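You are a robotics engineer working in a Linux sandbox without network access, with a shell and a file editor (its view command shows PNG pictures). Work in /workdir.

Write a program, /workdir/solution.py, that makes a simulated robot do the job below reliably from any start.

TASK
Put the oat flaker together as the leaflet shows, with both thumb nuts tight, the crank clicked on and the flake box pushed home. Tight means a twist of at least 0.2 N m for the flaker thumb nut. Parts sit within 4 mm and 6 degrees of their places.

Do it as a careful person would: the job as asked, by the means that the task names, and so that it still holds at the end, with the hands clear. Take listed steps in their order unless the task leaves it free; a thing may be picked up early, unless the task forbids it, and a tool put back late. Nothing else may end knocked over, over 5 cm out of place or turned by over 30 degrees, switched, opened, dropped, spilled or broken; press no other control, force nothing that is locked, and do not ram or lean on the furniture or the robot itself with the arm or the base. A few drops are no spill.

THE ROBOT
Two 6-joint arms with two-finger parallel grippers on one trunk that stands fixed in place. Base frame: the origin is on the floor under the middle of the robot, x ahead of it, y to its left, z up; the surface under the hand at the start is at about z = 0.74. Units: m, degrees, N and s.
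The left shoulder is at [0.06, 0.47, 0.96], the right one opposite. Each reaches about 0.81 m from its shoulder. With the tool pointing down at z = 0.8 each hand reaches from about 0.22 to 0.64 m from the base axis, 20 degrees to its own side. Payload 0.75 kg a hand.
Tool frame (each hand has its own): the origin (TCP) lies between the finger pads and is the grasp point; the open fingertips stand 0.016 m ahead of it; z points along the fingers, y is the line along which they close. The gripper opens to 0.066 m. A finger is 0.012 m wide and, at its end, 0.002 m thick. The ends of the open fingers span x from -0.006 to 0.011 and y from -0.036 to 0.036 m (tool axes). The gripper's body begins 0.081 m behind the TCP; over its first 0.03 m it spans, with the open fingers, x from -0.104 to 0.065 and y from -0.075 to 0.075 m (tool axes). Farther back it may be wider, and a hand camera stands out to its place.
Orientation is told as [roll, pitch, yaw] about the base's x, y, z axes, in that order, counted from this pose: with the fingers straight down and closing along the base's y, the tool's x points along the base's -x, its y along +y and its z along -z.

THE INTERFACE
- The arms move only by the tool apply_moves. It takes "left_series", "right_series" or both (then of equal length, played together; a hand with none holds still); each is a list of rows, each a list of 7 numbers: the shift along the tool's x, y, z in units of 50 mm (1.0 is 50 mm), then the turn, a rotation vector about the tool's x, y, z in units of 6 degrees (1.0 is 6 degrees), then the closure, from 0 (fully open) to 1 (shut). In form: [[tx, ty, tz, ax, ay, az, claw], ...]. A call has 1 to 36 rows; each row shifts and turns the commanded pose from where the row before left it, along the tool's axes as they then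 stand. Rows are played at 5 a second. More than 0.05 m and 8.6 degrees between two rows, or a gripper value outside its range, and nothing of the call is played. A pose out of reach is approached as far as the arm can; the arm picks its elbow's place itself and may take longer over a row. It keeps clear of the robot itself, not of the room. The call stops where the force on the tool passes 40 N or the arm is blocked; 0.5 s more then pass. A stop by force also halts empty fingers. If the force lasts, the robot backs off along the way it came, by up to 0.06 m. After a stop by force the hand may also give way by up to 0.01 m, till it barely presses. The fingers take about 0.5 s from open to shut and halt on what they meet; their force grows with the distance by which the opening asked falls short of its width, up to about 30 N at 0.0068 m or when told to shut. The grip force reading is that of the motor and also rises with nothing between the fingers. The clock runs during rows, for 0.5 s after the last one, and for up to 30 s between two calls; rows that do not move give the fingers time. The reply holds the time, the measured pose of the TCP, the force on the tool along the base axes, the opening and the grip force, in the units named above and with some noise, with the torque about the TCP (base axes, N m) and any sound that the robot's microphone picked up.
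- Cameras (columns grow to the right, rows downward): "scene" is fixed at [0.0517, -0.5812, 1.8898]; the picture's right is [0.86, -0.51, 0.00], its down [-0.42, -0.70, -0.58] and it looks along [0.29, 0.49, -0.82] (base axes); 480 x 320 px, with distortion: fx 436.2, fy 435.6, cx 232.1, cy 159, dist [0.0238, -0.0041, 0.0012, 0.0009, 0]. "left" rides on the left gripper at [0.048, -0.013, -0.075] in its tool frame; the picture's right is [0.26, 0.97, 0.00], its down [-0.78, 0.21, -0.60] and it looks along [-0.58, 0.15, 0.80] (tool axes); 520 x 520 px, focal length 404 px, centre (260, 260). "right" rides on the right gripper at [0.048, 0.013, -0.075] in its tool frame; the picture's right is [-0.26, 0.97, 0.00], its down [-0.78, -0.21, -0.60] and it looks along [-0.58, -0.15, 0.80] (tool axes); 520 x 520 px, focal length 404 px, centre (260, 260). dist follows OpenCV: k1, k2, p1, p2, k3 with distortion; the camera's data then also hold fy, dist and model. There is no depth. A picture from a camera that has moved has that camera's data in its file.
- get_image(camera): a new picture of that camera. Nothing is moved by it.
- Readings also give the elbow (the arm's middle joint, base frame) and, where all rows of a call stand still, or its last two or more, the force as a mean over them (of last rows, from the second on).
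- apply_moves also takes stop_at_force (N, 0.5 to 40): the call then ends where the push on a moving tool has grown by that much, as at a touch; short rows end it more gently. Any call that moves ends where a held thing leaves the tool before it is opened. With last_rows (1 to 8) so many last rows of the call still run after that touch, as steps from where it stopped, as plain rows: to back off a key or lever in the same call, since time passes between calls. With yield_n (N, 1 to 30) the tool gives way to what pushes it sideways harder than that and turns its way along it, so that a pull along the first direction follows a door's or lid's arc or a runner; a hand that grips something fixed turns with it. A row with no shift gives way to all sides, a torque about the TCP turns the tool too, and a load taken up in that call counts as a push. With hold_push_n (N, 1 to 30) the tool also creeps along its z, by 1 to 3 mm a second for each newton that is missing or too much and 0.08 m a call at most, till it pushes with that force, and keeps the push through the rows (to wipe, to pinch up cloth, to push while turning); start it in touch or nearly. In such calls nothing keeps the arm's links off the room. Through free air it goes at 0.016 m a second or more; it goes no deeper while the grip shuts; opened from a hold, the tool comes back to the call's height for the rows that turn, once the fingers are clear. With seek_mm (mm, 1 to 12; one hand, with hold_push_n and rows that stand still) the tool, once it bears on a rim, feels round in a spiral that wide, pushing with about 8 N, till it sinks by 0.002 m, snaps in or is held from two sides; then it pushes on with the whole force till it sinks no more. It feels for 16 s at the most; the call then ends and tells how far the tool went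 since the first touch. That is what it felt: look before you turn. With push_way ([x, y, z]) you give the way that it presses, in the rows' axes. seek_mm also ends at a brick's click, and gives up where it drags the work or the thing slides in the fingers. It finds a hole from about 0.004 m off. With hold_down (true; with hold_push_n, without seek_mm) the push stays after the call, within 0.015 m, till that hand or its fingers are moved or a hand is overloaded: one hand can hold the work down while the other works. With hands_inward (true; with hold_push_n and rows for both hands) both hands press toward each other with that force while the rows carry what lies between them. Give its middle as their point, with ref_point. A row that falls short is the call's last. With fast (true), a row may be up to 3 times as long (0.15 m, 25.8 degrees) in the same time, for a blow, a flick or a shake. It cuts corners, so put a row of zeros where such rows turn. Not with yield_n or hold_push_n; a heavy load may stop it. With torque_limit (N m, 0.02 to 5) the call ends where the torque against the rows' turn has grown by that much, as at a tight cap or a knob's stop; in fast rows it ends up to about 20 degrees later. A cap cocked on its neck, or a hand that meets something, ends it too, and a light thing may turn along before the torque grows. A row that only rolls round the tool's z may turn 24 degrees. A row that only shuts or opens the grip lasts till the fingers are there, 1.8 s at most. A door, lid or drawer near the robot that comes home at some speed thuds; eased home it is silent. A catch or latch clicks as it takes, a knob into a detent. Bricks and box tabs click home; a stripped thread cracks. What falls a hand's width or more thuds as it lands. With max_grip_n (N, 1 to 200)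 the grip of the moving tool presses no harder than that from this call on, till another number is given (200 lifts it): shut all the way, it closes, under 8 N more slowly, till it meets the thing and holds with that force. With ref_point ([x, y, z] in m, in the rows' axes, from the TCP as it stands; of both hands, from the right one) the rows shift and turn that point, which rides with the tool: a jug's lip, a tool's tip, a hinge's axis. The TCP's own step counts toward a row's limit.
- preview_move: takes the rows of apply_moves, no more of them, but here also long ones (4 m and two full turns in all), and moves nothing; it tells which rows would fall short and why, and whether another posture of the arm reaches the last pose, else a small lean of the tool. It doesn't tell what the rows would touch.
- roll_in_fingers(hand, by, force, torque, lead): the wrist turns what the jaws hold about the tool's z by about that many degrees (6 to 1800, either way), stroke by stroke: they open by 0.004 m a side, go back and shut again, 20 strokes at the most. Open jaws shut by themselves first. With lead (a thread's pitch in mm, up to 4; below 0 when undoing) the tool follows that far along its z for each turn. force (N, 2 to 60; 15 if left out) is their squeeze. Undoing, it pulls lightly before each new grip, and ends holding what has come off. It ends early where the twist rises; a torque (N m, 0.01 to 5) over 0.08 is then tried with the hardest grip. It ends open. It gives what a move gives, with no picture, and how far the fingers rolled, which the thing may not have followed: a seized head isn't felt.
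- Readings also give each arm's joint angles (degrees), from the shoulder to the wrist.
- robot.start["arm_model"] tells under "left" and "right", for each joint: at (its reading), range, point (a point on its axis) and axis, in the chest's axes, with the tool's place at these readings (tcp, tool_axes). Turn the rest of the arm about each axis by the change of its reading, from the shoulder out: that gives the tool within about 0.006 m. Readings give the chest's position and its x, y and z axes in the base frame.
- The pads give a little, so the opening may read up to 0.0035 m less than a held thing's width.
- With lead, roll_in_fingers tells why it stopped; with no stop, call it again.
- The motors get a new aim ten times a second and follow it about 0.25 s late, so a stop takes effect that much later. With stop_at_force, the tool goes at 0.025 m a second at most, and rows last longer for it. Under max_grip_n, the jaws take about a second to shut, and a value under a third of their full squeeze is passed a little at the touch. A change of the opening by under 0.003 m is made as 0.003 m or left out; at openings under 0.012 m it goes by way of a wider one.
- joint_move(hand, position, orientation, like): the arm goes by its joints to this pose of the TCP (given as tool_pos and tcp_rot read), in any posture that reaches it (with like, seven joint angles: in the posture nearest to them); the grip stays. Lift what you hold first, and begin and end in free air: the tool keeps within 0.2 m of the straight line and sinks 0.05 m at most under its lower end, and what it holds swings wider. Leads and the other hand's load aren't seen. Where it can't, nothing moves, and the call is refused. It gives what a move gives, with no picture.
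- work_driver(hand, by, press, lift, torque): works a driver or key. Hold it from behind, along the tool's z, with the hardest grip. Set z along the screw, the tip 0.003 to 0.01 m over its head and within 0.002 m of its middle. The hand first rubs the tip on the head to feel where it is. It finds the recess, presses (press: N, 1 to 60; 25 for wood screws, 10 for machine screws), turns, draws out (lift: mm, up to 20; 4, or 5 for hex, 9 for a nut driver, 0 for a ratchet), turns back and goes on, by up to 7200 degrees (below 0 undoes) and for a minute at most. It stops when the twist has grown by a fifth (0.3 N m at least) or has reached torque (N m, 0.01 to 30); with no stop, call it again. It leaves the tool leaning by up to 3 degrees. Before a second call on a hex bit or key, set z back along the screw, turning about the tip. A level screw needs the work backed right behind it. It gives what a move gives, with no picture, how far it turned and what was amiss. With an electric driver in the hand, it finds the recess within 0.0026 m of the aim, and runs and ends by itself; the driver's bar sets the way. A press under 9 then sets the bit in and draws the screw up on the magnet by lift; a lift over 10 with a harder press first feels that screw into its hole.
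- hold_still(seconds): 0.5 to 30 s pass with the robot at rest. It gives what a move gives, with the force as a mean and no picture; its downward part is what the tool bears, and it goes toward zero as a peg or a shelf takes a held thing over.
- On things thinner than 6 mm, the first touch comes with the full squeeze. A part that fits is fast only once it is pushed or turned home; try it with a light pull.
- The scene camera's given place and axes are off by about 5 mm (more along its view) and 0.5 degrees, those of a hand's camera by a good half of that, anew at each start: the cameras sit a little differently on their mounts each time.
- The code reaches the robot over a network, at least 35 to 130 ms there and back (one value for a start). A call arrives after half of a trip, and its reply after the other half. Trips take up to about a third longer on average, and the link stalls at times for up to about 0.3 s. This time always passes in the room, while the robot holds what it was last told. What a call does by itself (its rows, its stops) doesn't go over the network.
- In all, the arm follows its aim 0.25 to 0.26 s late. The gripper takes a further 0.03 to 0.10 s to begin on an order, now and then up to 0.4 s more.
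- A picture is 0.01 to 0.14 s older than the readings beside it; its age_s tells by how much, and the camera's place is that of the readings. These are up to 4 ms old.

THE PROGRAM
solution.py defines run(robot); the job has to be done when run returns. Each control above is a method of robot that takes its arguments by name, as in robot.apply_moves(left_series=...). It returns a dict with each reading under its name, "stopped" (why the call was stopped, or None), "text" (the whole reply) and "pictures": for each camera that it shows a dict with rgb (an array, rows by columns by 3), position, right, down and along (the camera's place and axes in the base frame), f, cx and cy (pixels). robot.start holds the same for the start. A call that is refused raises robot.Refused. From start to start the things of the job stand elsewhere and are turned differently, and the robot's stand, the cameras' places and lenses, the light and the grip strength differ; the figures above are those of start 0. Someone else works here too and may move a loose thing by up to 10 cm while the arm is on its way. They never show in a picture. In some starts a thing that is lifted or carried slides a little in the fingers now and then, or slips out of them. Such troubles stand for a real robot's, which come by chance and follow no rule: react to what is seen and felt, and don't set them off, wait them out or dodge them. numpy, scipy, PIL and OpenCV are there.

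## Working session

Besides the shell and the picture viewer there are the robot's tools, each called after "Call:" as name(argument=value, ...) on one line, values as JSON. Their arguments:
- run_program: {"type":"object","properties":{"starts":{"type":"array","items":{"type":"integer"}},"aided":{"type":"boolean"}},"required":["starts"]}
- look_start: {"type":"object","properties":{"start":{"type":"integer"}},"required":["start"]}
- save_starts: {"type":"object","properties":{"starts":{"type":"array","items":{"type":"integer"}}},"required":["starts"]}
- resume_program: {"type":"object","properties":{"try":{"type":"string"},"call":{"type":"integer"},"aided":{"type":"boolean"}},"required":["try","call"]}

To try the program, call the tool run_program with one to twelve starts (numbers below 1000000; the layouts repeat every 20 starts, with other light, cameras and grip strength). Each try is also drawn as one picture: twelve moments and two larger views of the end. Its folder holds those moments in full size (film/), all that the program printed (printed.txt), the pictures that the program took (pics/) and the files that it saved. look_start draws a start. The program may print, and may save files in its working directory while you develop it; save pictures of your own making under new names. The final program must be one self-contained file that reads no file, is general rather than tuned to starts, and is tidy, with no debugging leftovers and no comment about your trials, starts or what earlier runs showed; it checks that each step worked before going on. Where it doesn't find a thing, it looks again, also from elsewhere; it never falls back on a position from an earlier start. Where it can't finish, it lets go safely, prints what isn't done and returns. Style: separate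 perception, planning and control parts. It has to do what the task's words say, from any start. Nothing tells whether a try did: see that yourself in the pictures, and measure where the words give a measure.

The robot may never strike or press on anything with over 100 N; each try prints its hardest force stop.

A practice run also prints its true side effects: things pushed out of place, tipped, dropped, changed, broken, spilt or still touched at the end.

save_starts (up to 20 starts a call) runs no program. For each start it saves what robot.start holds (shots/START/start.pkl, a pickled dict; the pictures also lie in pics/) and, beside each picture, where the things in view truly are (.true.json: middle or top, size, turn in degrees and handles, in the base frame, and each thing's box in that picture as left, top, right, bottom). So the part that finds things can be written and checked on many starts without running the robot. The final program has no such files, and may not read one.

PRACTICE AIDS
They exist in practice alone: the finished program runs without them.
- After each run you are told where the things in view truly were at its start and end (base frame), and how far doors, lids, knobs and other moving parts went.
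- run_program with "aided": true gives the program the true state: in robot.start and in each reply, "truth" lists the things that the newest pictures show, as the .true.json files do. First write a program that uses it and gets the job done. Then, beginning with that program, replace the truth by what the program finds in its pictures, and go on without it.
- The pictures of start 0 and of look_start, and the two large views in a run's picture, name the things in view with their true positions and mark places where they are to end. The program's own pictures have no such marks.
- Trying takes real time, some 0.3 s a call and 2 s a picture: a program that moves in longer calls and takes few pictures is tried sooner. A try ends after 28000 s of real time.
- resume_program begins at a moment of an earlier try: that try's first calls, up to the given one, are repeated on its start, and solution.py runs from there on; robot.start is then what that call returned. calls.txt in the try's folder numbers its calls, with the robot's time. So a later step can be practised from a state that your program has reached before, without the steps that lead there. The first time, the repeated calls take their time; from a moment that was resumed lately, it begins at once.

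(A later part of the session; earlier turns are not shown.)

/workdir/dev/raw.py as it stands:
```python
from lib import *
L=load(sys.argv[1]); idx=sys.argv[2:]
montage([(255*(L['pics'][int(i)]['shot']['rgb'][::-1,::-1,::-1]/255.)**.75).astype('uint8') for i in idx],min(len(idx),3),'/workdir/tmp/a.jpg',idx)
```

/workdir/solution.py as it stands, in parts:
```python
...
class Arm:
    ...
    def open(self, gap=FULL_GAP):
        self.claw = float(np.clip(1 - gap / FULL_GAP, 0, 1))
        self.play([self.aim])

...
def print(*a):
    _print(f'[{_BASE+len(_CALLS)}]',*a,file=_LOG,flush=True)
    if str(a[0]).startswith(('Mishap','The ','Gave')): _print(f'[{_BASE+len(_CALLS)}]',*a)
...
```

```bash
cd /workdir && cat src/i_job.py
```

```text
# ======================================================================================
# The job
# ======================================================================================

TRIES = 8
MOST_NUT_TURNS = 11
BRACE_POINT, HUB_BACK, KNOB_END = np.array([(-15.6, 46.1, 70), (0, -26, 0), (-71.5, 0, 27.7)]) * MM
WANTED_TWIST, LEAST_TWIST = 0.42, 0.34  # As read, in N m; the joints' friction accounts for up to 0.1 of it.


class Load:
    """A part in a hand, and the frame as that hand has to aim for it."""

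    def __init__(self, step, plan, place, frame):
        self.arm, self.step, self.shape, self.plan, self.frame = plan.arm, step, step.kind.shape, plan, frame
        self.origin, self.way = place, frame[:3, :3] @ step.way
        self.held = inverse(self.arm.tool) @ place
        self.held[1, 3] = inverse(plan.grip.tool)[1, 3]

    @property
    def place(self):
        return self.arm.tool @ self.held

    def tool_at(self, distance):
        """The tool pose that brings the part this far before its seat."""
        return self.frame @ before_seat(self.step, distance) @ self.plan.twin @ inverse(self.held)

    @property
    def distance(self):
        return (carry(self.frame, self.step.seat[:3, 3]) - self.place[:3, 3]) @ self.way

    @property
    def is_held(self):
        return self.arm.claw == 1 and self.arm.gap > 0.6 * MM and abs(self.arm.gap - self.plan.grip.width) < 4 * MM

    def check(self):
        if not self.is_held:
            raise Trouble(f"the {self.shape.name} is not in the fingers")

    def feel_way_in(self):
        """Works a part that has stalled off the rim of its fit. Tells whether it went on."""
        before = self.distance
        if self.way[2] < -0.5:
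            self.arm.seek(self.way)
        else:
            self.arm.wriggle(self.tool_at(before - MM), self.way)
        return self.distance < before - 2 * MM

    def back_out(self):
        """Draws the part out of its fit, if it is in there."""
        clear = self.step.entry + 0.012
        if np.linalg.norm(self.place[:3, 3] - carry(self.frame, self.step.seat[:3, 3])) < clear:
            self.arm.glide(shifted(self.arm.tool, -self.way * (clear - self.distance)), 0.004, free=False)

    def sight(self, picture, others=()):
        """Measures anew how the part lies in the fingers."""
        self.check()
        tool = self.arm.tool
        prior = firmness(spread((3, 0.5, 3), (1.5, 6, 1.5)), tool, carry(tool, PINCH) - self.place[:3, 3])
        sighting = picture.track(self.shape, self.place, prior, others)
        if sighting.quality > 0.3:
            self.held = inverse(tool) @ sighting.place
        print('  held', difference(self.held, inverse(self.plan.grip.tool)) / spread(1, 1), 'gap', self.arm.gap)  #DBG
        if np.linalg.norm(turn_vector(self.held @ self.plan.grip.tool)) > np.radians(14):
            raise Trouble(f"the {self.shape.name} has turned in the fingers")
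        return sighting

    def tell(self, tag):  #DBG
        print(' ', tag, np.round(difference(inverse(self.frame) @ self.place, self.step.seat @ self.plan.twin) / spread(1, 1), 1), self.arm.force)  #DBG


class Job:
    def __init__(self, robot):
        self.arms = self.left, self.right = Arm(robot, "left"), Arm(robot, "right")
        self.robot, self.bench = robot, Bench(self.arms)
        self.load, self.rest, self.part_at_frame = None, None, False

    @property
    def clicked(self):
        return any(arm.heard_snap for arm in self.arms)

    def assemble(self):
        self.persist(lambda again: self.bench.find_mounts())
        self.persist(lambda again: self.set_up_frame())
        for step in LEAFLET:
            self.persist(lambda again: self.fit(step, again))

    def persist(self, action):
        """Does something, and after a mishap clears the hands and does it again."""
        for attempt in range(TRIES):
            try:
                if attempt:
                    self.clear_hands()
                return action(attempt > 0)
            except (Trouble, self.robot.Refused) as trouble:
                print(f"Mishap: {trouble}.")
                reason = str(trouble)
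        raise Trouble(reason)

    def clear_hands(self):
        """Puts back what a hand still holds and takes both hands away from the work."""
        load = self.load
        if load and load.step.kind is CRANK and self.clicked:
            load = None
        if load and load.is_held:
            load.back_out()
            self.set_down(min((self.rest @ twin for twin in load.step.kind.twins),
                              key=lambda place: np.linalg.norm(difference(place, load.origin)[3:])))
        elif load:
            self.bench.note_dropped(load.step.kind, carry(load.place, load.shape.middle))
        self.load = None
        for arm in self.arms:
            if arm.claw > 0 and arm.tool[2, 3] < self.bench.safe_height - 0.02:
                arm.relax()
                arm.let_go()
            arm.open()
        for arm in sorted(self.arms, key=lambda each: -each.tool[2, 3]):
            self.bench.park(arm)

    def set_up_frame(self):
        """Finds the frame, calibrates the arms on it and draws it to where both hands reach it."""
        bench = self.bench
        arm = bench.find_frame()
        bench.map_table(arm, bench.study_frame(arm, FRAME_VIEWS))
        spot = work_spot(bench.frame, bench.table, [each.chain.shoulder for each in self.arms])
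        for _ in range(3):
            if np.linalg.norm(spot[:3, 3] - bench.frame[:3, 3]) > 0.02:
                self.pull_frame(arm, shifted(bench.frame, spot[:3, 3] - bench.frame[:3, 3]))
        bench.study_frame(arm, FRAME_VIEWS[1:4])
        bench.study_frame(bench.other(arm), FRAME_VIEWS)

    def pull_frame(self, arm, spot):
        bench = self.bench
        grip = plan_pull(arm, bench.frame, spot)
        print('pull', bench.frame[:3, 3] * 1000, spot[:3, 3] * 1000, grip.tool[:3, 3] * 1000, grip.tool[:3, 2])  #DBG
        shift = spot[:3, 3] - bench.frame[:3, 3]
        arm.travel(withdrawn(bench.frame @ grip.tool, 0.06), bench.safe_height, spot @ grip.tool)
        hold = bench.sight_frame(arm.look()) @ grip.tool
        arm.open(opening(grip))
        arm.glide(hold, 0.012)
        arm.settle(hold, 2 * MM, tries=2)
        arm.shut()
        if abs(arm.gap - grip.width) < 4 * MM:
            bench.frame, bench.stand = shifted(bench.frame, arm.drag(shift) * (1, 1, 0)), bench.stand + 1
        arm.let_go(22 * MM)
        bench.sight_frame(arm.look(), prior=FRAME_PUSHED)

    def fit(self, step, again):
        """Puts the part of a step in its place. After a mishap it goes on from where the part has got to."""
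        bench, kind, arm = self.bench, step.kind, None
        if again and not bench.frame_is_near(bench.arm_for(kind)):
            self.set_up_frame()
        slack = step.entry if kind is CRANK else step.free if kind in (NUT, BOX) else 0.0
        if not self.part_at_frame or bench.inspect(step, slack, None) is None:
            caught = bench.find_on_frame(step) if self.part_at_frame else None
            if not (caught and is_within(step, inverse(bench.frame) @ caught.place, slack)):
                arm = self.set_in(self.pick(step, caught))
        if kind is NUT:
            arm = self.screw_down(step)
        elif kind is BOX:
            arm = self.push_home(step)
        elif kind is CRANK and not self.clicked:
            arm = self.press_hub(step)
        place = bench.inspect(step, 0.0, arm)
        if place is None:
            raise Trouble(f"the {kind.shape.name} is not in its place")
        bench.note_fitted(kind.shape, place if kind is CRANK else step.seat)
        self.part_at_frame = False

    def pick(self, step, askew):
        """Lifts the part of a step off the table, laying it anew first if need be, or off the frame if askew there."""
        bench, kind = self.bench, step.kind
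        for _ in range(4):
            part = askew or bench.find(kind)
            self.rest = self.rest if askew else part.place
            plan = self.plan_for(step, part)
            self.grasp(step, part, plan, -bench.frame[:3, :3] @ step.way if askew else EZ)
            if plan.rest is None:
                return self.load
            self.set_down(plan.rest)
            askew = None
        raise Trouble(f"the {kind.shape.name} does not come to lie handily")

    def plan_for(self, step, part):
        bench, first = self.bench, self.bench.arm_for(step.kind)
        for arm in first, bench.other(first):
            plan = Handling(arm, step, bench.around(part), bench.frame, bench.fitted).plan(part.place, bench.spots_for(part))
            if plan is not NO_PLAN:
                _a = part.place @ plan.grip.tool; _b = (bench.frame @ step.seat @ plan.twin if plan.rest is None else plan.rest) @ plan.grip.tool; print(f'plan {step.kind.shape.name} cost {plan.cost:.0f} width {plan.grip.width * 1000:.0f} gap {plan.gap * 1000:.0f} pick z', _a[:3, 2], f'x{heading(_a[:3, 0]):.0f} m{arm.margin(_a):.0f} put z', _b[:3, 2], f'x{heading(_b[:3, 0]):.0f} m{arm.margin(_b):.0f}', '' if plan.rest is None else f'RELAY {np.round(plan.rest[:3, 3] * 1000)} {heading(plan.rest[:, 0]):.0f}')  #DBG
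                return plan
        raise Trouble(f"no way to hold the {step.kind.shape.name} was found")

    def grasp(self, step, part, plan, way_out):
        """Closes in on a part, looking twice on the way, grips it and draws it clear."""
        bench, arm, place = self.bench, plan.arm, part.place
        bench.park(bench.other(arm))
        arm.open(plan.gap)
        arm.travel(withdrawn(place @ plan.grip.tool, 0.07), bench.safe_height, place @ plan.grip.tool)
        place = bench.follow_part(arm.look(), part, place, 5)
        arm.glide(withdrawn(place @ plan.grip.tool, 0.035), 0.008)
        place = bench.follow_part(arm.look(), part, place, 2)
        arm.approach(place @ plan.grip.tool)
        print('  at grip', difference(arm.tool, place @ plan.grip.tool) / spread(1, 1))  #DBG
        arm.shut()
        bench.forget(part)
        self.load = Load(step, plan, place, bench.frame)
        self.left.heard_snap = self.right.heard_snap = False
        self.load.check()
        arm.glide(shifted(arm.tool, 0.05 * way_out), 0.01)
        self.load.sight(arm.look())

    def set_down(self, place):
        """Lowers the held part until its lowest point is where it would rest in this place, and lets go."""
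        load, tool = self.load, place @ self.load.plan.grip.tool
        wanted, lowest = (carry(where, load.shape.corners)[:, 2].min() for where in (place, tool @ load.held))
        tool = shifted(tool, (wanted - lowest) * EZ)
        load.arm.travel(shifted(tool, 0.03 * EZ), self.bench.safe_height + 0.04, tool)
        load.arm.glide(tool, 0.004, free=False)
        self.bench.loose.insert(0, Loose(load.step.kind, place, 0.0))
        self.load, self.part_at_frame = None, False
        load.arm.let_go()

    def set_in(self, load):
        """Brings a part into its fit and lets go of it. Gives the arm."""
        self.part_at_frame = True
        self.bring(load)
        self.insert(load)
        if load.step.kind is CRANK and load.arm is self.right:
            self.click_on(load.place[:3, 3])
        self.load = None
        load.arm.let_go()
        return load.arm

    def bring(self, load):
        """Carries a part to the frame, with the other hand's camera posted to watch."""
        bench, arm = self.bench, load.arm
        goal = shifted(load.tool_at(0), load.frame[:3, :3] @ load.step.wait)
        hands = [(hand(FULL_GAP), tool) for tool in (goal, load.tool_at(0), raised(goal, bench.safe_height + 0.03))]
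        bench.watch(bench.other(arm), carry(load.frame, load.step.seat[:3, 3]), hands)
        hanging = goal[2, 3] - carry(goal @ load.held, load.shape.corners)[:, 2].min()
        arm.travel(goal, bench.safe_height + hanging - 0.02, load.tool_at(load.step.free))

    def gauge(self, load, doubt):
        """Measures with both hands' cameras where the frame stands to the held part. Tells whether it could."""
        bench, arm, pairs = self.bench, load.arm, []
        picture = arm.look()
        part = load.sight(picture, [(bench.flaker, load.frame)])
        pairs.append((part, picture.track(bench.flaker, load.frame, FRAME_DOUBT, [(load.shape, load.place)])))
        picture = bench.other(arm).look()
        fingers = Shape(hand_solids(arm.gap))
        frame = picture.track(bench.flaker, load.frame, FRAME_DOUBT, [(load.shape, load.place), (fingers, arm.tool)])
        seen = frame.place @ inverse(load.frame)
        others = [(bench.flaker, frame.place), (fingers, seen @ arm.tool)]
        pairs.append((picture.track(load.shape, seen @ load.place, firmness(doubt), others), frame))
        pairs = [(part, frame) for part, frame in pairs if part.quality > 0.3 and shows_frame(frame)]
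        if pairs:
            step = joint_step(pairs, inverse(load.frame) @ load.place, firmness(doubt))
            load.frame = load.place @ inverse(nudged(load.place, step)) @ load.frame
        load.tell('gauged' if pairs else 'UNSEEN')  #DBG
        return bool(pairs)

    def line_up(self, load):
        arm, hover = load.arm, load.step.entry + 6 * MM
        if not self.gauge(load, spread(3, 1)):
            raise Trouble(f"the {load.shape.name} could not be seen at the frame")
        arm.glide(load.tool_at(hover + 2 * MM), 0.006)
        self.gauge(load, spread(1, 0.4))
        arm.settle(load.tool_at(hover), 0.7 * MM, load.held[:3, 3], load.way, tries=4)
        load.tell('lined up')  #DBG

    def advance(self, load, distance):
        """Moves a part along its way in, till it stalls or is this far before its seat. Tells whether it got there."""
        before = np.inf
        while distance + 0.5 * MM < load.distance < before - 0.7 * MM:
            before = load.distance
            load.arm.glide(load.tool_at(max(before - 7 * MM, distance - 1.5 * MM)), 0.002, free=False)
            load.tell('advance')  #DBG
        return load.distance < distance + 2.5 * MM

    def insert(self, load):
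        arm, step = load.arm, load.step
        for _ in range(5):
            self.line_up(load)
            while not self.advance(load, step.free) and load.feel_way_in():
                load.sight(arm.look(), [(self.bench.flaker, load.frame)])
                load.tell('sought')  #DBG
            self.gauge(load, spread(1.5, 0.5))
            if load.distance < step.free + 3 * MM:
                return
            load.back_out()
        raise Trouble(f"the {load.shape.name} does not go in")

    def set_against(self, arm, point, way, far, near, hiding=()):
        """Brings the shut fingertips from far to near before a point of the flaker. Gives the pose that touches it."""
        bench = self.bench
        touch = plan_touch(arm, bench.frame, point, way, [(bench.flaker, bench.frame)])
        print('touch', touch[:3, 2])  #DBG
        arm.travel(bench.frame @ shifted(touch, -way * far), bench.safe_height, bench.frame @ touch)
        sighting = arm.look().track(bench.flaker, bench.frame, FRAME_DOUBT, hiding)
        frame = sighting.place if shows_frame(sighting) else bench.frame
        arm.shut()
        arm.glide(frame @ shifted(touch, -way * near), 0.004, free=False)
        return frame @ touch

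    def click_on(self, hub):
        """Presses on the crank with the right hand until it snaps, while the left one holds the frame against it."""
        left, right, way = self.left, self.right, self.bench.frame[:3, 1]
        if self.clicked:
            return
        self.set_against(left, BRACE_POINT, -EY, 13 * MM, -2 * MM)
        bracing, pressing, start = left.joints, right.joints, right.tool[:3, 3]
        for force in np.arange(4, 27, 2):
            left.bear(bracing, -max(3, force - 4) * way, carry(left.tool, FINGERTIP))
            right.bear(pressing, force * way, hub)
            print('  press', force, left.force, right.force, (right.tool[:3, 3] - start) * 1000)  #DBG
            if self.clicked or np.linalg.norm(right.tool[:3, 3] - start) > 0.015:
                break
        for share in (0.5, 0):
            right.bear(pressing, share * force * way, hub)
            left.bear(bracing, -share * force * way, carry(left.tool, FINGERTIP))
        right.relax()
        left.let_go()

    def press_hub(self, step):
        """Presses a crank that hangs loose on its axle with the fingertips. Gives the arm."""
        touch = self.set_against(self.right, carry(step.seat, HUB_BACK), EY, step.entry + 12 * MM, 0.0)
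        self.click_on(carry(touch, FINGERTIP))
        self.right.let_go()
        if not self.clicked:
            raise Trouble("the crank does not click on")
        return self.right

    def push_home(self, step):
        """Pushes the flake box in by its knob. Gives the arm."""
        arm, way = self.bench.arm_for(step.kind), self.bench.frame[:3, 0]
        box = step.kind.shape, self.bench.frame @ before_seat(step, step.free)
        touch = self.set_against(arm, carry(step.seat, KNOB_END), EX, step.free + 27 * MM, step.free + 12 * MM, [box])
        arm.shove(shifted(touch, 7 * MM * way), way, 6)
        arm.relax()
        arm.let_go()
        return arm

    def screw_down(self, step):
        """Runs a nut down its stud, stroke by stroke, and tightens it. Gives the arm."""
        bench, height, bears = self.bench, step.free, False
        nut = carry(bench.frame, step.seat[:3, 3] + height * EZ)
        arm, tilt, swing = plan_strokes(self.arms, nut)
        print('strokes', arm.side, tilt, swing)  #DBG
        bench.park(bench.other(arm))
        arm.open(NUT_OPENING)
        arm.travel(withdrawn(stroke_pose(arm, nut, tilt, swing), 0.03), bench.safe_height)
        for stroke in range(MOST_NUT_TURNS * 180 // swing):
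            if bears or stroke < 2 or stroke % 4 == 0:
                pair = bench.sight_part(arm.look(), NUT.shape, [before_seat(step, height)], spread((1, 1, 2), 0.5))
                if not pair:
                    raise Trouble("the thumb nut is not seen on its stud")
                nut, height = pair[0].place[:3, 3], (inverse(pair[1].place) @ pair[0].place - step.seat)[2, 3]
                print('  nut', stroke, round(height * 1000, 1), arm.force)  #DBG
            poses = [stroke_pose(arm, nut, tilt, angle) for angle in np.linspace(swing, -swing, 2 + swing // 4)]
            if not stroke:
                arm.glide(poses[0], 0.006)
            arm.settle(poses[0], 1.5 * MM, PINCH, tries=2)
            arm.shut()
            if not bears or height > 4 * MM:
                bears = not arm.follow([arm.joints_for(tool) for tool in poses[1:]], free=False, torque_limit=0.2)
            elif self.tighten(arm, nut):
                arm.open(NUT_OPENING)
                arm.relax()
                arm.glide(withdrawn(arm.tool, 0.05), 0.01)
                arm.open()
                return arm
            else:
                bears = False
            arm.open(NUT_OPENING)
            if bears:
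                arm.jump(arm.aim)
            reached = min(range(len(poses)), key=lambda at: np.linalg.norm(difference(poses[at], arm.tool)[3:]))
            arm.follow([arm.joints_for(tool) for tool in poses[reached::-1]])
        raise Trouble("a thumb nut does not get tight")

    def tighten(self, arm, nut):
        """Turns a seated nut on by small steps until the twist is well over what is asked. Tells whether it got so."""
        start, most = arm.tool, 0.0
        for angle in np.arange(2.5, 41, 2.5):
            swing = pose(None, nut) @ flat_pose(0, 0, 0, -angle) @ pose(None, -nut)
            arm.play([arm.joints_for(swing @ start) - arm.lags.mean(0)])
            most = max(most, (arm.moment + np.cross(arm.tool[:3, 3] - nut, arm.force))[2])
            print('  twist', angle, round(most, 2), arm.moment, arm.force)  #DBG
            if most > WANTED_TWIST:
                break
        return most > LEAST_TWIST


def run(robot):
    job = Job(robot)
    try:
        job.assemble()
        print("The oat flaker is put together.")
    except Trouble as trouble:
        missing = [step.kind.shape.name for step in LEAFLET[len(job.bench.fitted):]]
        print(f"Gave up, as {trouble}. Not fitted: {', '.join(missing)}.")
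    try:
        job.persist(lambda again: job.clear_hands())
    except Trouble as trouble:
        print(f"The hands could not be taken clear, as {trouble}.")
```

```bash
cd /workdir && ls runs | tail -12 && cat dev/ex21.py && cat tr.sh && W=170 ./tr.sh 039_start51 880 1000 | head -70
```

```text
037_start57
037_start58
037_start59
038_start48
039_start42
039_start43
039_start50
039_start51
039_start52
039_start55
039_start56
039_start57
# dev only: lets parts fall at the frame, to exercise the recovery code
_line_up=Job.line_up; _DONE=set(); _RNG=[]
def _dline(self,load):
    _line_up(self,load)
    if not _RNG: _RNG.append(np.random.default_rng(int(abs(sum(self.robot.start['left_joint angles']))*10+abs(self.robot.start['left_ft_force'][0])*1000)))
    i=len(self.bench.fitted); rng=_RNG[0]
    if i in _DONE: return
    _DONE.add(i)
    if rng.random()>[.35,.35,.35,.35,.5,.3,.3,.6,.5,.6][i]: return
    arm=load.arm; d=rng.uniform(-6,6,3)*(1,1,0)
    arm.glide(shifted(arm.tool,d*MM),.004,free=False)
    print('Mishap (test drop)',load.shape.name,np.round(d))
    arm.open(arm.gap+.006)
    try: raise Trouble('test drop')
    finally: self.clear_hands(); _save((self,None),'dropped')
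Job.line_up=_dline
#!/bin/bash
# tr.sh RUN from to [grep-v pattern]
grep "^\[" /workdir/runs/$1/trace.txt | awk -F'[][]' -v a=$2 -v b=$3 '$2>=a && $2<=b' | grep -v "search${4:+\|$4}" | tr -s ' ' | sed 's/\[ /[/g; s/ \]/]/g' | cut -c1-${W:-200}
[882] pic177 track flake box q0.56 s210 at [548. 307.3 789.9] 0.7 [-0.5 0.1 -0.4 0.1 -0.3 -0.3]
[882] held [1.59 0.13 -1.05 -0.15 -0.15 0.22] gap 0.0528
[882] CHECKPOINT holding
[888] pic178 track flake box q0.62 s218 at [320.9 7.2 808.2] 6.6 [0.1 0.1 0.1 0.1 -0.2 0.1]
[888] held [1.43 0.22 -1. -0.27 -0.4 0.25] gap 0.0528
[888] pic178 track flaker q0.53 s327 at [445.9 21. 740.3] 6.1 [1. -1.8 0.9 -0.3 0.1 -0.4]
[889] pic179 track flaker q0.58 s443 at [446.1 23.9 738.3] 6.5 [1.2 1.1 -1. -0.1 -0.1 -0.]
[889] pic179 track flake box q0.76 s66 at [320.2 7.8 806.6] 6.2 [-1.8 -0.6 -0.4 -0.6 0.8 -0.4]
[889] cam [-0.98 0.67 -1.22 0.27 -0.1 0.39] sd [0.4 0.4 0.4 0.3 0.3 0.3]
[889] cam [-1.78 -0.63 -0.4 -0.59 0.82 -0.38] sd [1.1 2. 0.8 0.5 0.8 1.5]
[889] gauged [-121.1 -0.8 54.8 0.1 0. 0.4] [0.7 -0.9 0.8]
[891] pic180 track flake box q0.63 s207 at [338.2 10.1 759.4] 6.6 [-0.2 -0. -0.2 -0.2 0.5 0.1]
[891] held [1.74 0.23 -0.99 -0.23 0.08 0.13] gap 0.0528
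[891] pic180 track flaker q0.39 s205 at [446.7 21.8 741.1] 7.0 [0.6 0.3 0.5 0. 0. 0.7]
[892] pic181 track flaker q0.60 s440 at [446.2 23.9 738.2] 6.4 [0.1 2.4 -2.4 -0.1 -0. 0.2]
[892] pic181 track flake box q0.72 s80 at [338. 11.8 757.2] 6.4 [-0.3 -0.4 0.2 -0.2 0.2 -0.3]
[892] cam [-0.77 1.14 -0.56 -0.04 -0.05 -0.74] sd [0.4 0.4 0.3 0.3 0.3 0.4]
[892] cam [-0.32 -0.41 0.16 -0.18 0.18 -0.34] sd [1. 1.8 1.1 0.6 0.9 0.9]
[892] gauged [-104. 1.1 5.5 -0.3 0.5 -0.1] [-0.5 0. 0.]
[895] lined up [-103.1 0. 6.5 -0.5 -0.5 -0.3] [0.8 -0.8 -0.5]
[896] Mishap (test drop) flake box [-5. 4. 0.]
[897] >> apply_moves heard: thud
[907] CHECKPOINT dropped
[907] Mishap: test drop.
[911] pic182 track flaker q0.56 s460 at [446.3 20.5 738.9] 6.2 [1.3 -2.3 -0.4 -0.4 -0.3 -0.3]
[913] pic183 track flaker q0.52 s378 at [446. 18.9 738.7] 6.1 [0.2 -2.3 -0.7 -0.6 -0. -0.1]
[913] pic183 track flake box q0.03 s2 at [440.7 19. 751.6] 3.7 [-0.6 0.5 -0.1 -0.2 -0.1 -2.4]
[913] pic183 track flake box q0.04 s3 at [424.3 17.6 753.3] 3.4 [3.9 1.3 0.4 -1.3 -1.6 -2.7]
[913] pic183 track flake box q0.03 s3 at [401.6 15.4 754.6] 8.2 [2. 1.4 0.4 -0.6 2.8 2.1]
[915] pic184 track flaker q0.55 s378 at [448.1 21. 739.] 6.1 [2.3 -0.1 -0.3 -0.2 -0.5 -0.1]
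[915] pic184 track flake box q0.05 s4 at [443.7 24.1 751.7] 9.3 [0.4 3.5 -0.3 0.3 0. 3.3]
[915] pic184 track flake box q0.04 s4 at [401.6 16.4 755.6] 8.8 [0. 0.2 1.4 -0.2 -0.2 2.7]
[915] pic184 track flake box q0.04 s4 at [426.4 21.4 756.5] 8.4 [4. 3.1 3.5 1.6 4.3 2.3]
[926] examine pics [185, 186, 187] False
[929] pic188 track flake box q0.02 s4 at [313.4 14.1 739.7] 7.2 [-8.7 -0.7 -2.6 1.4 -3.9 1.2]
[929] loose []
[931] loose []
[933] loose []
[936] loose []
[939] loose []
[941] loose []
[943] loose []
[945] loose []
[948] loose []
[951] loose []
[954] loose []
[957] loose []
[959] loose []
[961] loose []
[964] loose []
[966] loose []
[969] loose []
[971] loose []
[973] loose []
[975] loose []
[977] loose []
[979] loose []
[982] loose []
[985] loose []
[987] loose []
[989] loose []
[991] loose []
[994] loose []
[997] loose []
[1000] loose []
```

```bash
cd /workdir/dev && python raw.py 039_start51 182 185 186 187 188 184 && ls ../runs/039_start51 | head -30
```

```text
calls.txt
ck_110.pkl
ck_137.pkl
ck_161.pkl
ck_187.pkl
ck_226.pkl
ck_249.pkl
ck_273.pkl
ck_299.pkl
ck_307.pkl
ck_339.pkl
ck_364.pkl
ck_386.pkl
ck_407.pkl
ck_428.pkl
ck_555.pkl
ck_575.pkl
ck_739.pkl
ck_761.pkl
ck_790.pkl
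ck_808.pkl
ck_82.pkl
ck_862.pkl
ck_882.pkl
ck_907.pkl
film
film.png
log.pkl
ov
pics
```

View /workdir/tmp/a.jpg

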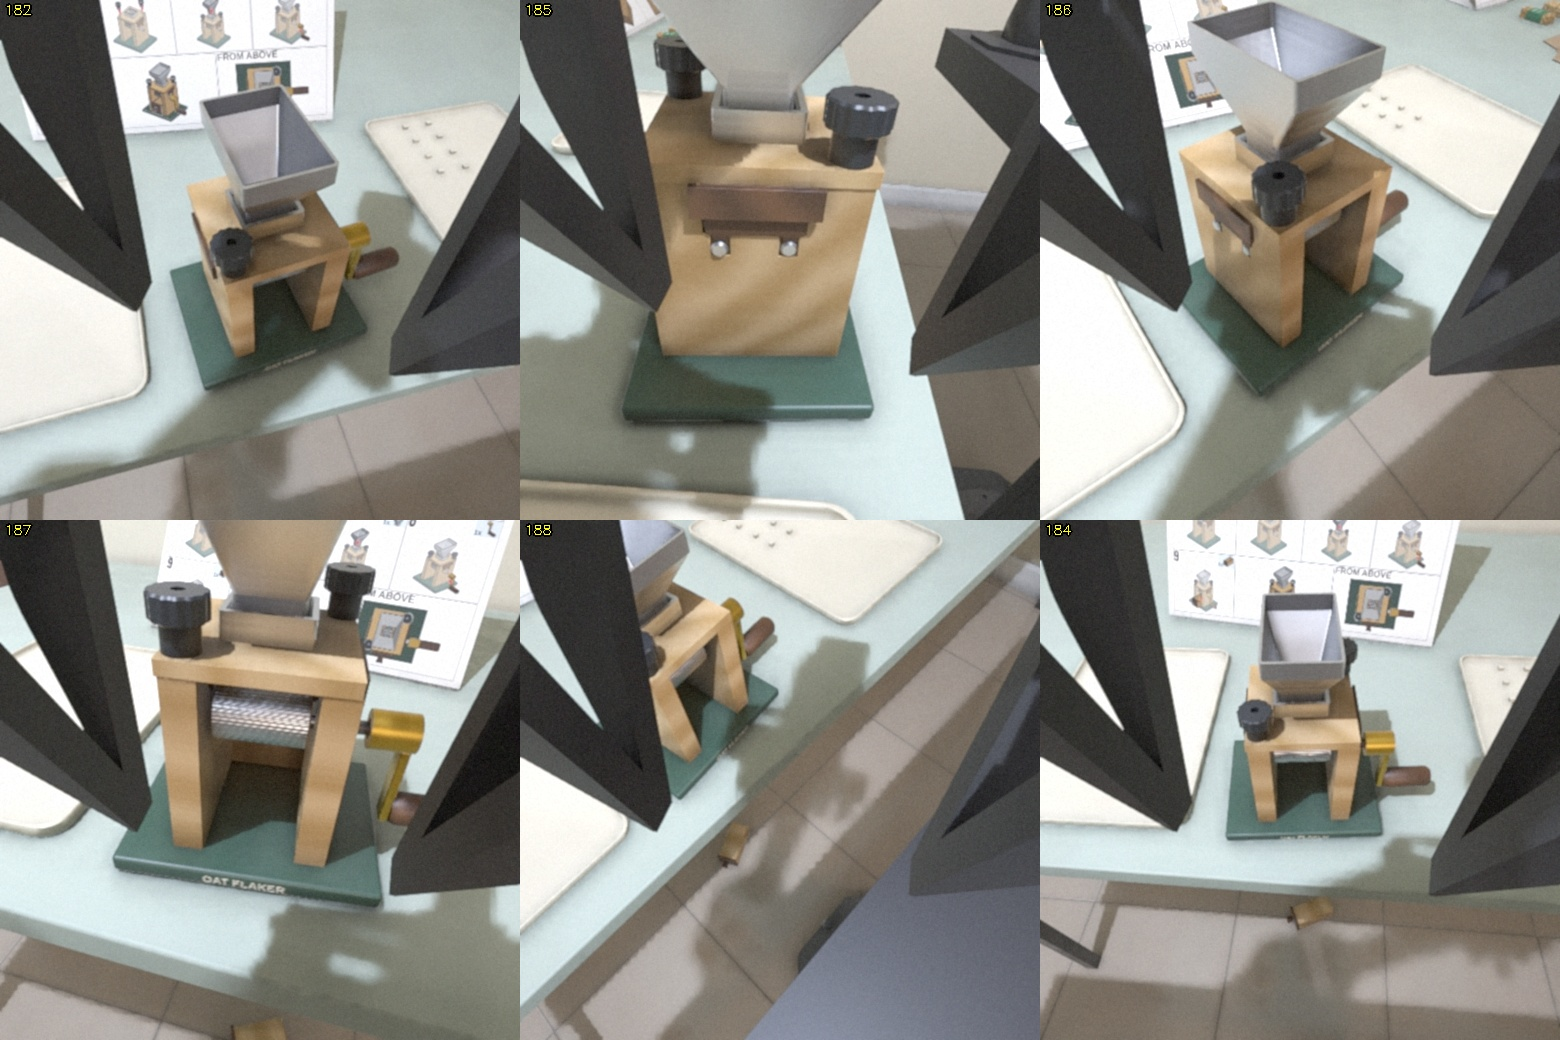

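```bash
cd /workdir && W=170 ./tr.sh 039_start50 295 360 "track flaker|cam " | head -70; grep -n "Mishap" runs/039_start50/trace.txt
```

```text
[296] CHECKPOINT dropped
[296] Mishap: test drop.
[300] pic76 track flaker q0.52 s317 at [429. 31.6 738.8] -1.9 [0.5 0.4 -1.2 0.2 -0.3 -0.]
[302] pic77 track flaker q0.55 s304 at [429.5 30.1 739.7] -1.7 [1.1 -1. -0.3 -0. 0.1 0.1]
[302] pic77 track bearing block q0.25 s17 at [432.3 66.9 837.6] -1.7 [1.6 -0.2 2. 2.2 -0.2 0.1]
[304] pic78 track flaker q0.53 s313 at [430.2 31.9 739.2] -1.8 [1.8 0.7 -0.8 0.2 -0.6 0.1]
[304] pic78 track bearing block q0.26 s21 at [429.1 61.6 836.1] -0.6 [-1.2 -7. 0.8 4.2 -2. 1.3]
[310] examined bearing block 108 11 ['0.58 59', '0.47 67', '0.65 60'] [429.82 77.09 847.7] [0. 0.85 0.53] 0.84
[310] examine pics [79, 80, 81] True
[310] direct left 300 righting 212
[310] plan bearing block cost 212 width 56 gap 66 pick z [0.01 0.06 -1.] x88 m9 put z [-0. 0.82 -0.57] x-90 m25 RELAY [423. 426. 744.] -180
[314] pic82 track bearing block q0.56 s83 at [428.8 78.1 848.2] -1.9 [-1. 1. 0.5 -0.7 0.5 0.1]
[316] pic83 track bearing block q0.54 s109 at [429.2 78. 847.6] -1.7 [0.3 -0.1 -0.5 -0.2 -0.1 0.2]
[324] Mishap: something is in the left hand's way.
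[330] pic84 track flaker q0.52 s314 at [429.2 31.4 738.9] -1.9 [0.9 0.3 -1.1 0.2 -0.4 0.]
[332] pic85 track flaker q0.56 s309 at [429.6 30.3 739.8] -1.7 [1. -0.8 -0.2 0. 0.1 0.1]
[332] pic85 track bearing block q0.27 s20 at [432.9 68. 838.8] -3.8 [2. 0.8 2.9 2.5 1.8 -2.1]
[334] pic86 track flaker q0.56 s327 at [430.1 32. 739.3] -1.8 [1.5 0.9 -0.7 0.2 -0.6 0.]
[334] pic86 track bearing block q0.12 s11 at [430.7 70.5 833.6] -0.6 [0.5 1.9 -1.9 0.5 -1.8 1.3]
[343] examined bearing block 108 8 ['0.52 53', '0.56 78', '0.63 63'] [430.39 77.59 848.] [0. 0.86 0.5] 0.86
[343] examine pics [87, 88, 89] True
[343] direct left 300 righting 229
[343] plan bearing block cost 229 width 56 gap 66 pick z [0.01 0.08 -1.] x88 m7 put z [-0. 0.82 -0.57] x-90 m25 RELAY [423. 426. 744.] -180
[348] pic90 track bearing block q0.58 s86 at [428.9 78.5 847.8] -1.9 [-1.5 0.9 -0.2 -2.4 0.5 -0.3]
[350] pic91 track bearing block q0.55 s107 at [429.4 77.7 847.4] -1.6 [0.5 -0.8 -0.4 -0.2 -0.4 0.3]
[360] Mishap: something is in the left hand's way.
128:[167] Mishap (test drop) long roller [ 3.  4. -0.]
130:[179] Mishap: test drop.
217:[244] Mishap: the bearing block is no longer where it was.
262:[286] Mishap (test drop) bearing block [ 0. -5. -0.]
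264:[296] Mishap: test drop.
276:[324] Mishap: something is in the left hand's way.
288:[360] Mishap: something is in the left hand's way.
300:[395] Mishap: something is in the left hand's way.
312:[428] Mishap: something is in the left hand's way.
324:[459] Mishap: something is in the left hand's way.
624:[928] Mishap (test drop) hopper [-3. -1. -0.]
628:[935] Mishap: test drop.
743:[1081] Mishap (test drop) crank [ 0.  1. -0.]
745:[1092] Mishap: test drop.
```

```bash
cd /workdir && cp -r src tmp/src_039 && cat build.py && python build.py final && cat > dev/lint.py <<'EOF'
import ast,re,collections
src=open('/workdir/solution.py').read(); tree=ast.parse(src)
uses=collections.Counter()
for n in ast.walk(tree):
    if isinstance(n,ast.Name) and isinstance(n.ctx,ast.Load): uses[n.id]+=1
    if isinstance(n,ast.Attribute) and isinstance(n.ctx,ast.Load): uses['.'+n.attr]+=1
def names(t):
    return [x.id for x in ast.walk(t) if isinstance(x,ast.Name)]
for n in tree.body:
    if isinstance(n,(ast.FunctionDef,ast.ClassDef)) and not uses[n.name]: print('unused def',n.name)
    if isinstance(n,ast.Assign):
        for x in sum((names(t) for t in n.targets),[]):
            if not uses[x]: print('unused const',x)
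    if isinstance(n,(ast.Import,ast.ImportFrom)):
        for a in n.names:
            if not uses[(a.asname or a.name)]: print('unused import',a.name)
    if isinstance(n,ast.ClassDef):
        for m in n.body:
            if isinstance(m,ast.FunctionDef) and not m.name.startswith('__') and not uses['.'+m.name]: print('unused method',n.name,m.name)
top={n.name for n in tree.body if isinstance(n,(ast.FunctionDef,ast.ClassDef))}
for n in ast.walk(tree):
    if isinstance(n,ast.Attribute) and isinstance(n.ctx,ast.Store) and not uses['.'+n.attr]: print('unused attr',n.attr,n.lineno)
    if isinstance(n,ast.FunctionDef):
        loads={x.id for x in ast.walk(n) if isinstance(x,ast.Name) and isinstance(x.ctx,ast.Load)}
        stores={x.id for x in ast.walk(n) if isinstance(x,ast.Name) and isinstance(x.ctx,ast.Store)}|{a.arg for a in n.args.args}
        for s in stores-loads-{'_','self'}: print('unused local',n.name,s)
        for s in stores&top: print('shadows',n.name,s)
        if n.end_lineno-n.lineno>28: print('long function',n.name,n.end_lineno-n.lineno)
        if not ast.get_docstring(n) and n.end_lineno-n.lineno>4: print('no doc',n.name)
for i,l in enumerate(src.splitlines(),1):
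    if len(l)>120: print('long',i,len(l))
    if 'print(' in l or 'DBG' in l or 'open(' in l and 'arm.open' not in l and 'self.open' not in l or 'truth' in l: print('check',i,l.strip())
print(len(src.splitlines()),'lines')
EOF
python dev/lint.py
```

```text
import sys,glob,re
def source(final=False,extra=()):
    s=''.join(open(f).read().rstrip('\n')+'\n\n\n' for f in sorted(glob.glob('/workdir/src/*.py')))
    s=re.sub(r'\n{4,}','\n\n\n',s).rstrip('\n')+'\n'
    if final: return ''.join(l for l in s.splitlines(True) if '#DBG' not in l)
    return s+''.join('\n\n'+open(f).read() for f in extra)
if __name__=='__main__':
    final='final' in sys.argv
    open('/workdir/solution.py','w').write(source(final,[] if final else [f'/workdir/dev/{a}.py' for a in sys.argv[1:]]+['/workdir/dev/debug.py']))
unused def wrapped
unused def run
no doc pose
shadows ball_around middle
no doc frame_solids
no doc block_solids
no doc run
no doc __init__
shadows cast middle
no doc __init__
shadows links hand
shadows solve hand
shadows drawn_in hand
no doc __init__
no doc silhouette
shadows crossings middle
shadows search lies
no doc misses
no doc __init__
no doc __init__
no doc note
no doc find_mounts
no doc map_table
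long function find 29
no doc pull_frame
no doc plan_for
no doc line_up
no doc insert
long function screw_down 34
no doc worked_out
long 266 123
long 776 126
long 1061 121
long 1064 122
long 1096 124
check 1351 def open(self, gap=FULL_GAP):
long 1378 121
long 1611 122
long 1695 121
long 1713 122
long 1752 123
check 1847 print(f"Mishap: {trouble}.")
long 1937 125
check 2137 print("The oat flaker is put together.")
check 2140 print(f"Gave up, as {trouble}. Not fitted: {', '.join(missing)}.")
check 2144 print(f"The hands could not be taken clear, as {trouble}.")
2144 lines
```

```bash
cd /workdir && cat dev/ed.py && cat dev/debug.py | head -80 && grep -n "middle(" dev/*.py | head; grep -n "wrapped" dev/*.py | head -3; awk 'length>120 && !/#DBG/ {print FILENAME":"FNR": "$0}' src/*.py
```

```text
def edit(p,*pairs):
    p='/workdir/'+(p if '/' in p else 'src/'+p); s=open(p).read()
    for a,b in zip(pairs[::2],pairs[1::2]):
        if isinstance(a,tuple): i=s.index(a[0]); j=s.index(a[1],i+1) if a[1] else len(s); s=s[:i]+b+s[j:]
        else: assert s.count(a)==1,(a,s.count(a)); s=s.replace(a,b)
    open(p,'w').write(s)
# ---- development only ----
import pickle, os, time, traceback
np.set_printoptions(precision=2,suppress=True,linewidth=220)
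_LOG=open('trace.txt','w'); _PICS=[]; _CALLS=[]; _print=print; _JOB=[]
def print(*a):
    _print(f'[{_BASE+len(_CALLS)}]',*a,file=_LOG,flush=True)
    if str(a[0]).startswith(('Mishap','The ','Gave')): _print(f'[{_BASE+len(_CALLS)}]',*a)
class _Rec:
    def __init__(s,r): s._r=r; s.start=r.start; s.Refused=r.Refused
    def __getattr__(s,name):
        def call(**kw):
            try: r=getattr(s._r,name)(**kw)
            except s.Refused as e: print('REFUSED',name,e); raise
            _CALLS.append((name,kw,{k:v for k,v in r.items() if k!='pictures'}))
            extra=[l for l in r.get('text','').split('\n') if l and not l.startswith(('t:','left_','right_','chest','left joints','right joints','stops so far'))]
            if extra and name!='get_image': print('  >>',name,' / '.join(extra)[:400])
            return r
        return call
def _overlay(pic,items):
    im=(255*(pic.rgb[:,:,::-1]/255.)**.75).astype('uint8').copy()
    for i,(sh,T,oth) in enumerate(items):
        S=pic.usable(pic.outline(sh,T,[*oth,*pic.fingers],5))
        for u in S.pixels: cv2.circle(im,tuple(np.round(u*16).astype(int)),10,[(0,0,255),(255,0,0),(0,255,0),(255,0,255)][i%4],-1,cv2.LINE_AA,4)
    return im[::-1,::-1]
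def _name(shape):
    return getattr(shape,'name',None) or f'shape{len(shape.solids)}'
_look=Arm.look
def _dlook(self):
    p=_look(self); p.n=len(_PICS); p.items=[]
    _PICS.append(dict(shot=p.shot,side=self.side,joints=self.joints,tool=self.tool,gap=self.gap,mount=self.eye.mount,black=self.eye.black,offsets=self.chain.offsets,shoulder=self.chain.shoulder,call=_BASE+len(_CALLS),truth=_CALLS[-1][2].get('truth'),fits=[]))
    return p
Arm.look=_dlook
def _note(pic,kind,shape,guess,prior,others,s):
    if not hasattr(pic,'n'): return
    _PICS[pic.n]['fits'].append(dict(kind=kind,name=_name(shape),recipe=shape.recipe,guess=guess,prior=prior,others=[(o.recipe,T) for o,T in others],result=tuple(s) if s else None))
    if not s: print(f'  pic{pic.n} {kind} {_name(shape)} none'); return
    d=difference(s.place,guess)/spread(1,1) if kind=='track' else ''
    print(f'  pic{pic.n} {kind} {_name(shape)} q{s.quality:.2f} s{s.support:.0f} at',np.round(s.place[:3,3]*1000,1),f'{heading(s.place[:,0]):.1f}',np.round(d,1) if kind=='track' else '')
    pic.items.append((shape,s.place,others)); os.makedirs('ov',exist_ok=True); cv2.imwrite(f'ov/{pic.n}.jpg',_overlay(pic,pic.items))
_track=Picture.track; _search=Picture.search
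def _dtrack(self,shape,guess,prior,others=()):
    s=_track(self,shape,guess,prior,others); _note(self,'track',shape,guess,prior,others,s); return s
def _dsearch(self,shape,spots,lies,prior,others=()):
    r=_search(self,shape,spots,lies,prior,others); _note(self,'search',shape,lies,prior,others,r[0] if r else None); return r
Picture.track=_dtrack; Picture.search=_dsearch
_examine=Bench.examine
def _dexamine(self,pictures,kind,*a):
    ns=[p.__dict__.pop('n') for p in pictures]; r=_examine(self,pictures,kind,*a)
    for p,n in zip(pictures,ns):
        p.n=n; os.makedirs('ov',exist_ok=True); cv2.imwrite(f'ov/{n}.jpg',_overlay(p,[(kind.shape,r.place,[(self.flaker,self.frame)])] if r else []))
    print('  examine pics',ns,bool(r)); return r
Bench.examine=_dexamine
import io
_RESUME=None; _BASE=0; _LATER=False
def _consts():
    d={k:v for k,v in globals().items() if isinstance(v,(Shape,Kind)) or (isinstance(v,type) and v.__module__==Shape.__module__)}
    d.update({f'{k}.shape':v.shape for k,v in list(d.items()) if isinstance(v,Kind)}); d.update({f'step{i}':s for i,s in enumerate(LEAFLET)})
    return d
def _save(obj,tag):
    ids={id(v):k for k,v in _consts().items()}
    class P(pickle.Pickler):
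        def persistent_id(s,o): return 'robot' if isinstance(o,_Rec) else ids.get(id(o))
    with open(f'ck_{_BASE+len(_CALLS)}.pkl','wb') as f: P(f).dump(obj)
    print('CHECKPOINT',tag)
def _restore(data,robot):
    c=_consts(); c['robot']=robot
    class U(pickle.Unpickler):
        def persistent_load(s,k): return c[k]
    return U(io.BytesIO(data)).load()
_fit=Job.fit; _pick=Job.pick; _PENDING=[]
def _dfit(self,step,*a):
    if not _PENDING and not a[0]: _save((self,None),'fit '+step.kind.shape.name)
    return _fit(self,step,*a)
def _dpick(self,step,*a):
    if _PENDING: return _PENDING.pop()
    load=_pick(self,step,*a); _save((self,load),'holding'); return load
Job.fit=_dfit; Job.pick=_dpick
_run0=run
_CASES=[]
def _run(robot):
dev/t12.py:13:        p=H.plan(me[0].place,[middle(p) for p in P if p.kind.shape not in later and p.kind.shape.radius>.7*st.kind.shape.radius])
dev/t20.py:12:        R=about(EZ,rng.uniform(-180,180))@fall; a=rng.uniform(0,6.3); c=middle(me[0])+rng.uniform(0,far)*np.array([np.cos(a),np.sin(a),0])
dev/t20.py:15:    spots=[middle(p) for p in P if (p is me[0] or p.kind.shape not in later) and p.kind.shape.radius>.7*st.kind.shape.radius]
dev/t7.py:15:        r=[s for s in cache_[k.shape] if np.linalg.norm(carry(s.place,k.shape.middle)-middle(part))<.012]
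dev/z3.py:5:    r=[s for s in pic.search(k.shape,lies(k,.743),ANYWHERE,on_table) if np.linalg.norm(carry(s.place,k.shape.middle)-middle(part))<.012]
dev/z3.py:8:    c=pic.pixels(middle(part)); kk=2.; A=np.array([[-kk,0,150+kk*c[0]],[0,-kk,150+kk*c[1]]]); im=cv2.warpAffine(pic.rgb[:,:,::-1],A,(300,300),flags=cv2.INTER_CUBIC)
dev/t1.py:15:        R.setdefault(n,[]).append(f"{st}: {np.linalg.norm(e[:3])*1000:.1f}mm {wrapped(np.degrees(e[5]),PER[n]):.1f}d q{r[0].quality:.2f} s{r[0].support:.0f} (next {far[0].quality if far else 0:.2f}) {time.time()-t3:.1f}s")
src/c_parts.py:24:         flange = [cuboid((-27.9, 27.9), (inner * side, 12.6 * side), z) for inner, z in ((11, (13.4,)), (9.5, (15, 28.5)))]
src/e_perception.py:258:         if sighting.quality < 0.45 or sighting.support < 0.35 * (self.outline(kind.shape, sighting.place).weights ** 2).sum():
src/f_planning.py:174:         return self.relaying(place, spots, lambda grip: [place[:3, :3]], lambda rest: self.righting(rest, []).cost, best)
src/f_planning.py:177:         """The best way to bring a part to its seat, to stand it upright first, or to lay it down if it is on its head."""
src/f_planning.py:209:             return plan._replace(cost=plan.cost + more + self.seating(put @ plan.twin @ plan.grip.tool, plan.grip), gap=gap)
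src/g_control.py:193:         """Circles round a pose while leaning lightly along a level way, so that a part slips off a rim into its hole."""
src/h_bench.py:193:                 place = inverse(self.frame) @ nudged(self.frame @ guess, joint_step(pairs, guess, firmness(spread(4, 5))))
src/h_bench.py:280:         spots = pictures[1].patches(kind.shape, spot[2], lambda points: np.linalg.norm(points - spot, axis=-1) < 0.11, 3)
src/h_bench.py:298:                 found, doubtful = ([part for part in parts if part.kind is kind] for parts in self.survey(picture, kinds))
src/h_bench.py:337:         return [(self.flaker, self.frame)] + [(other.kind.shape, other.place) for other in self.loose if other is not part]
src/i_job.py:187:             plan = Handling(arm, step, bench.around(part), bench.frame, bench.fitted).plan(part.place, bench.spots_for(part))
```

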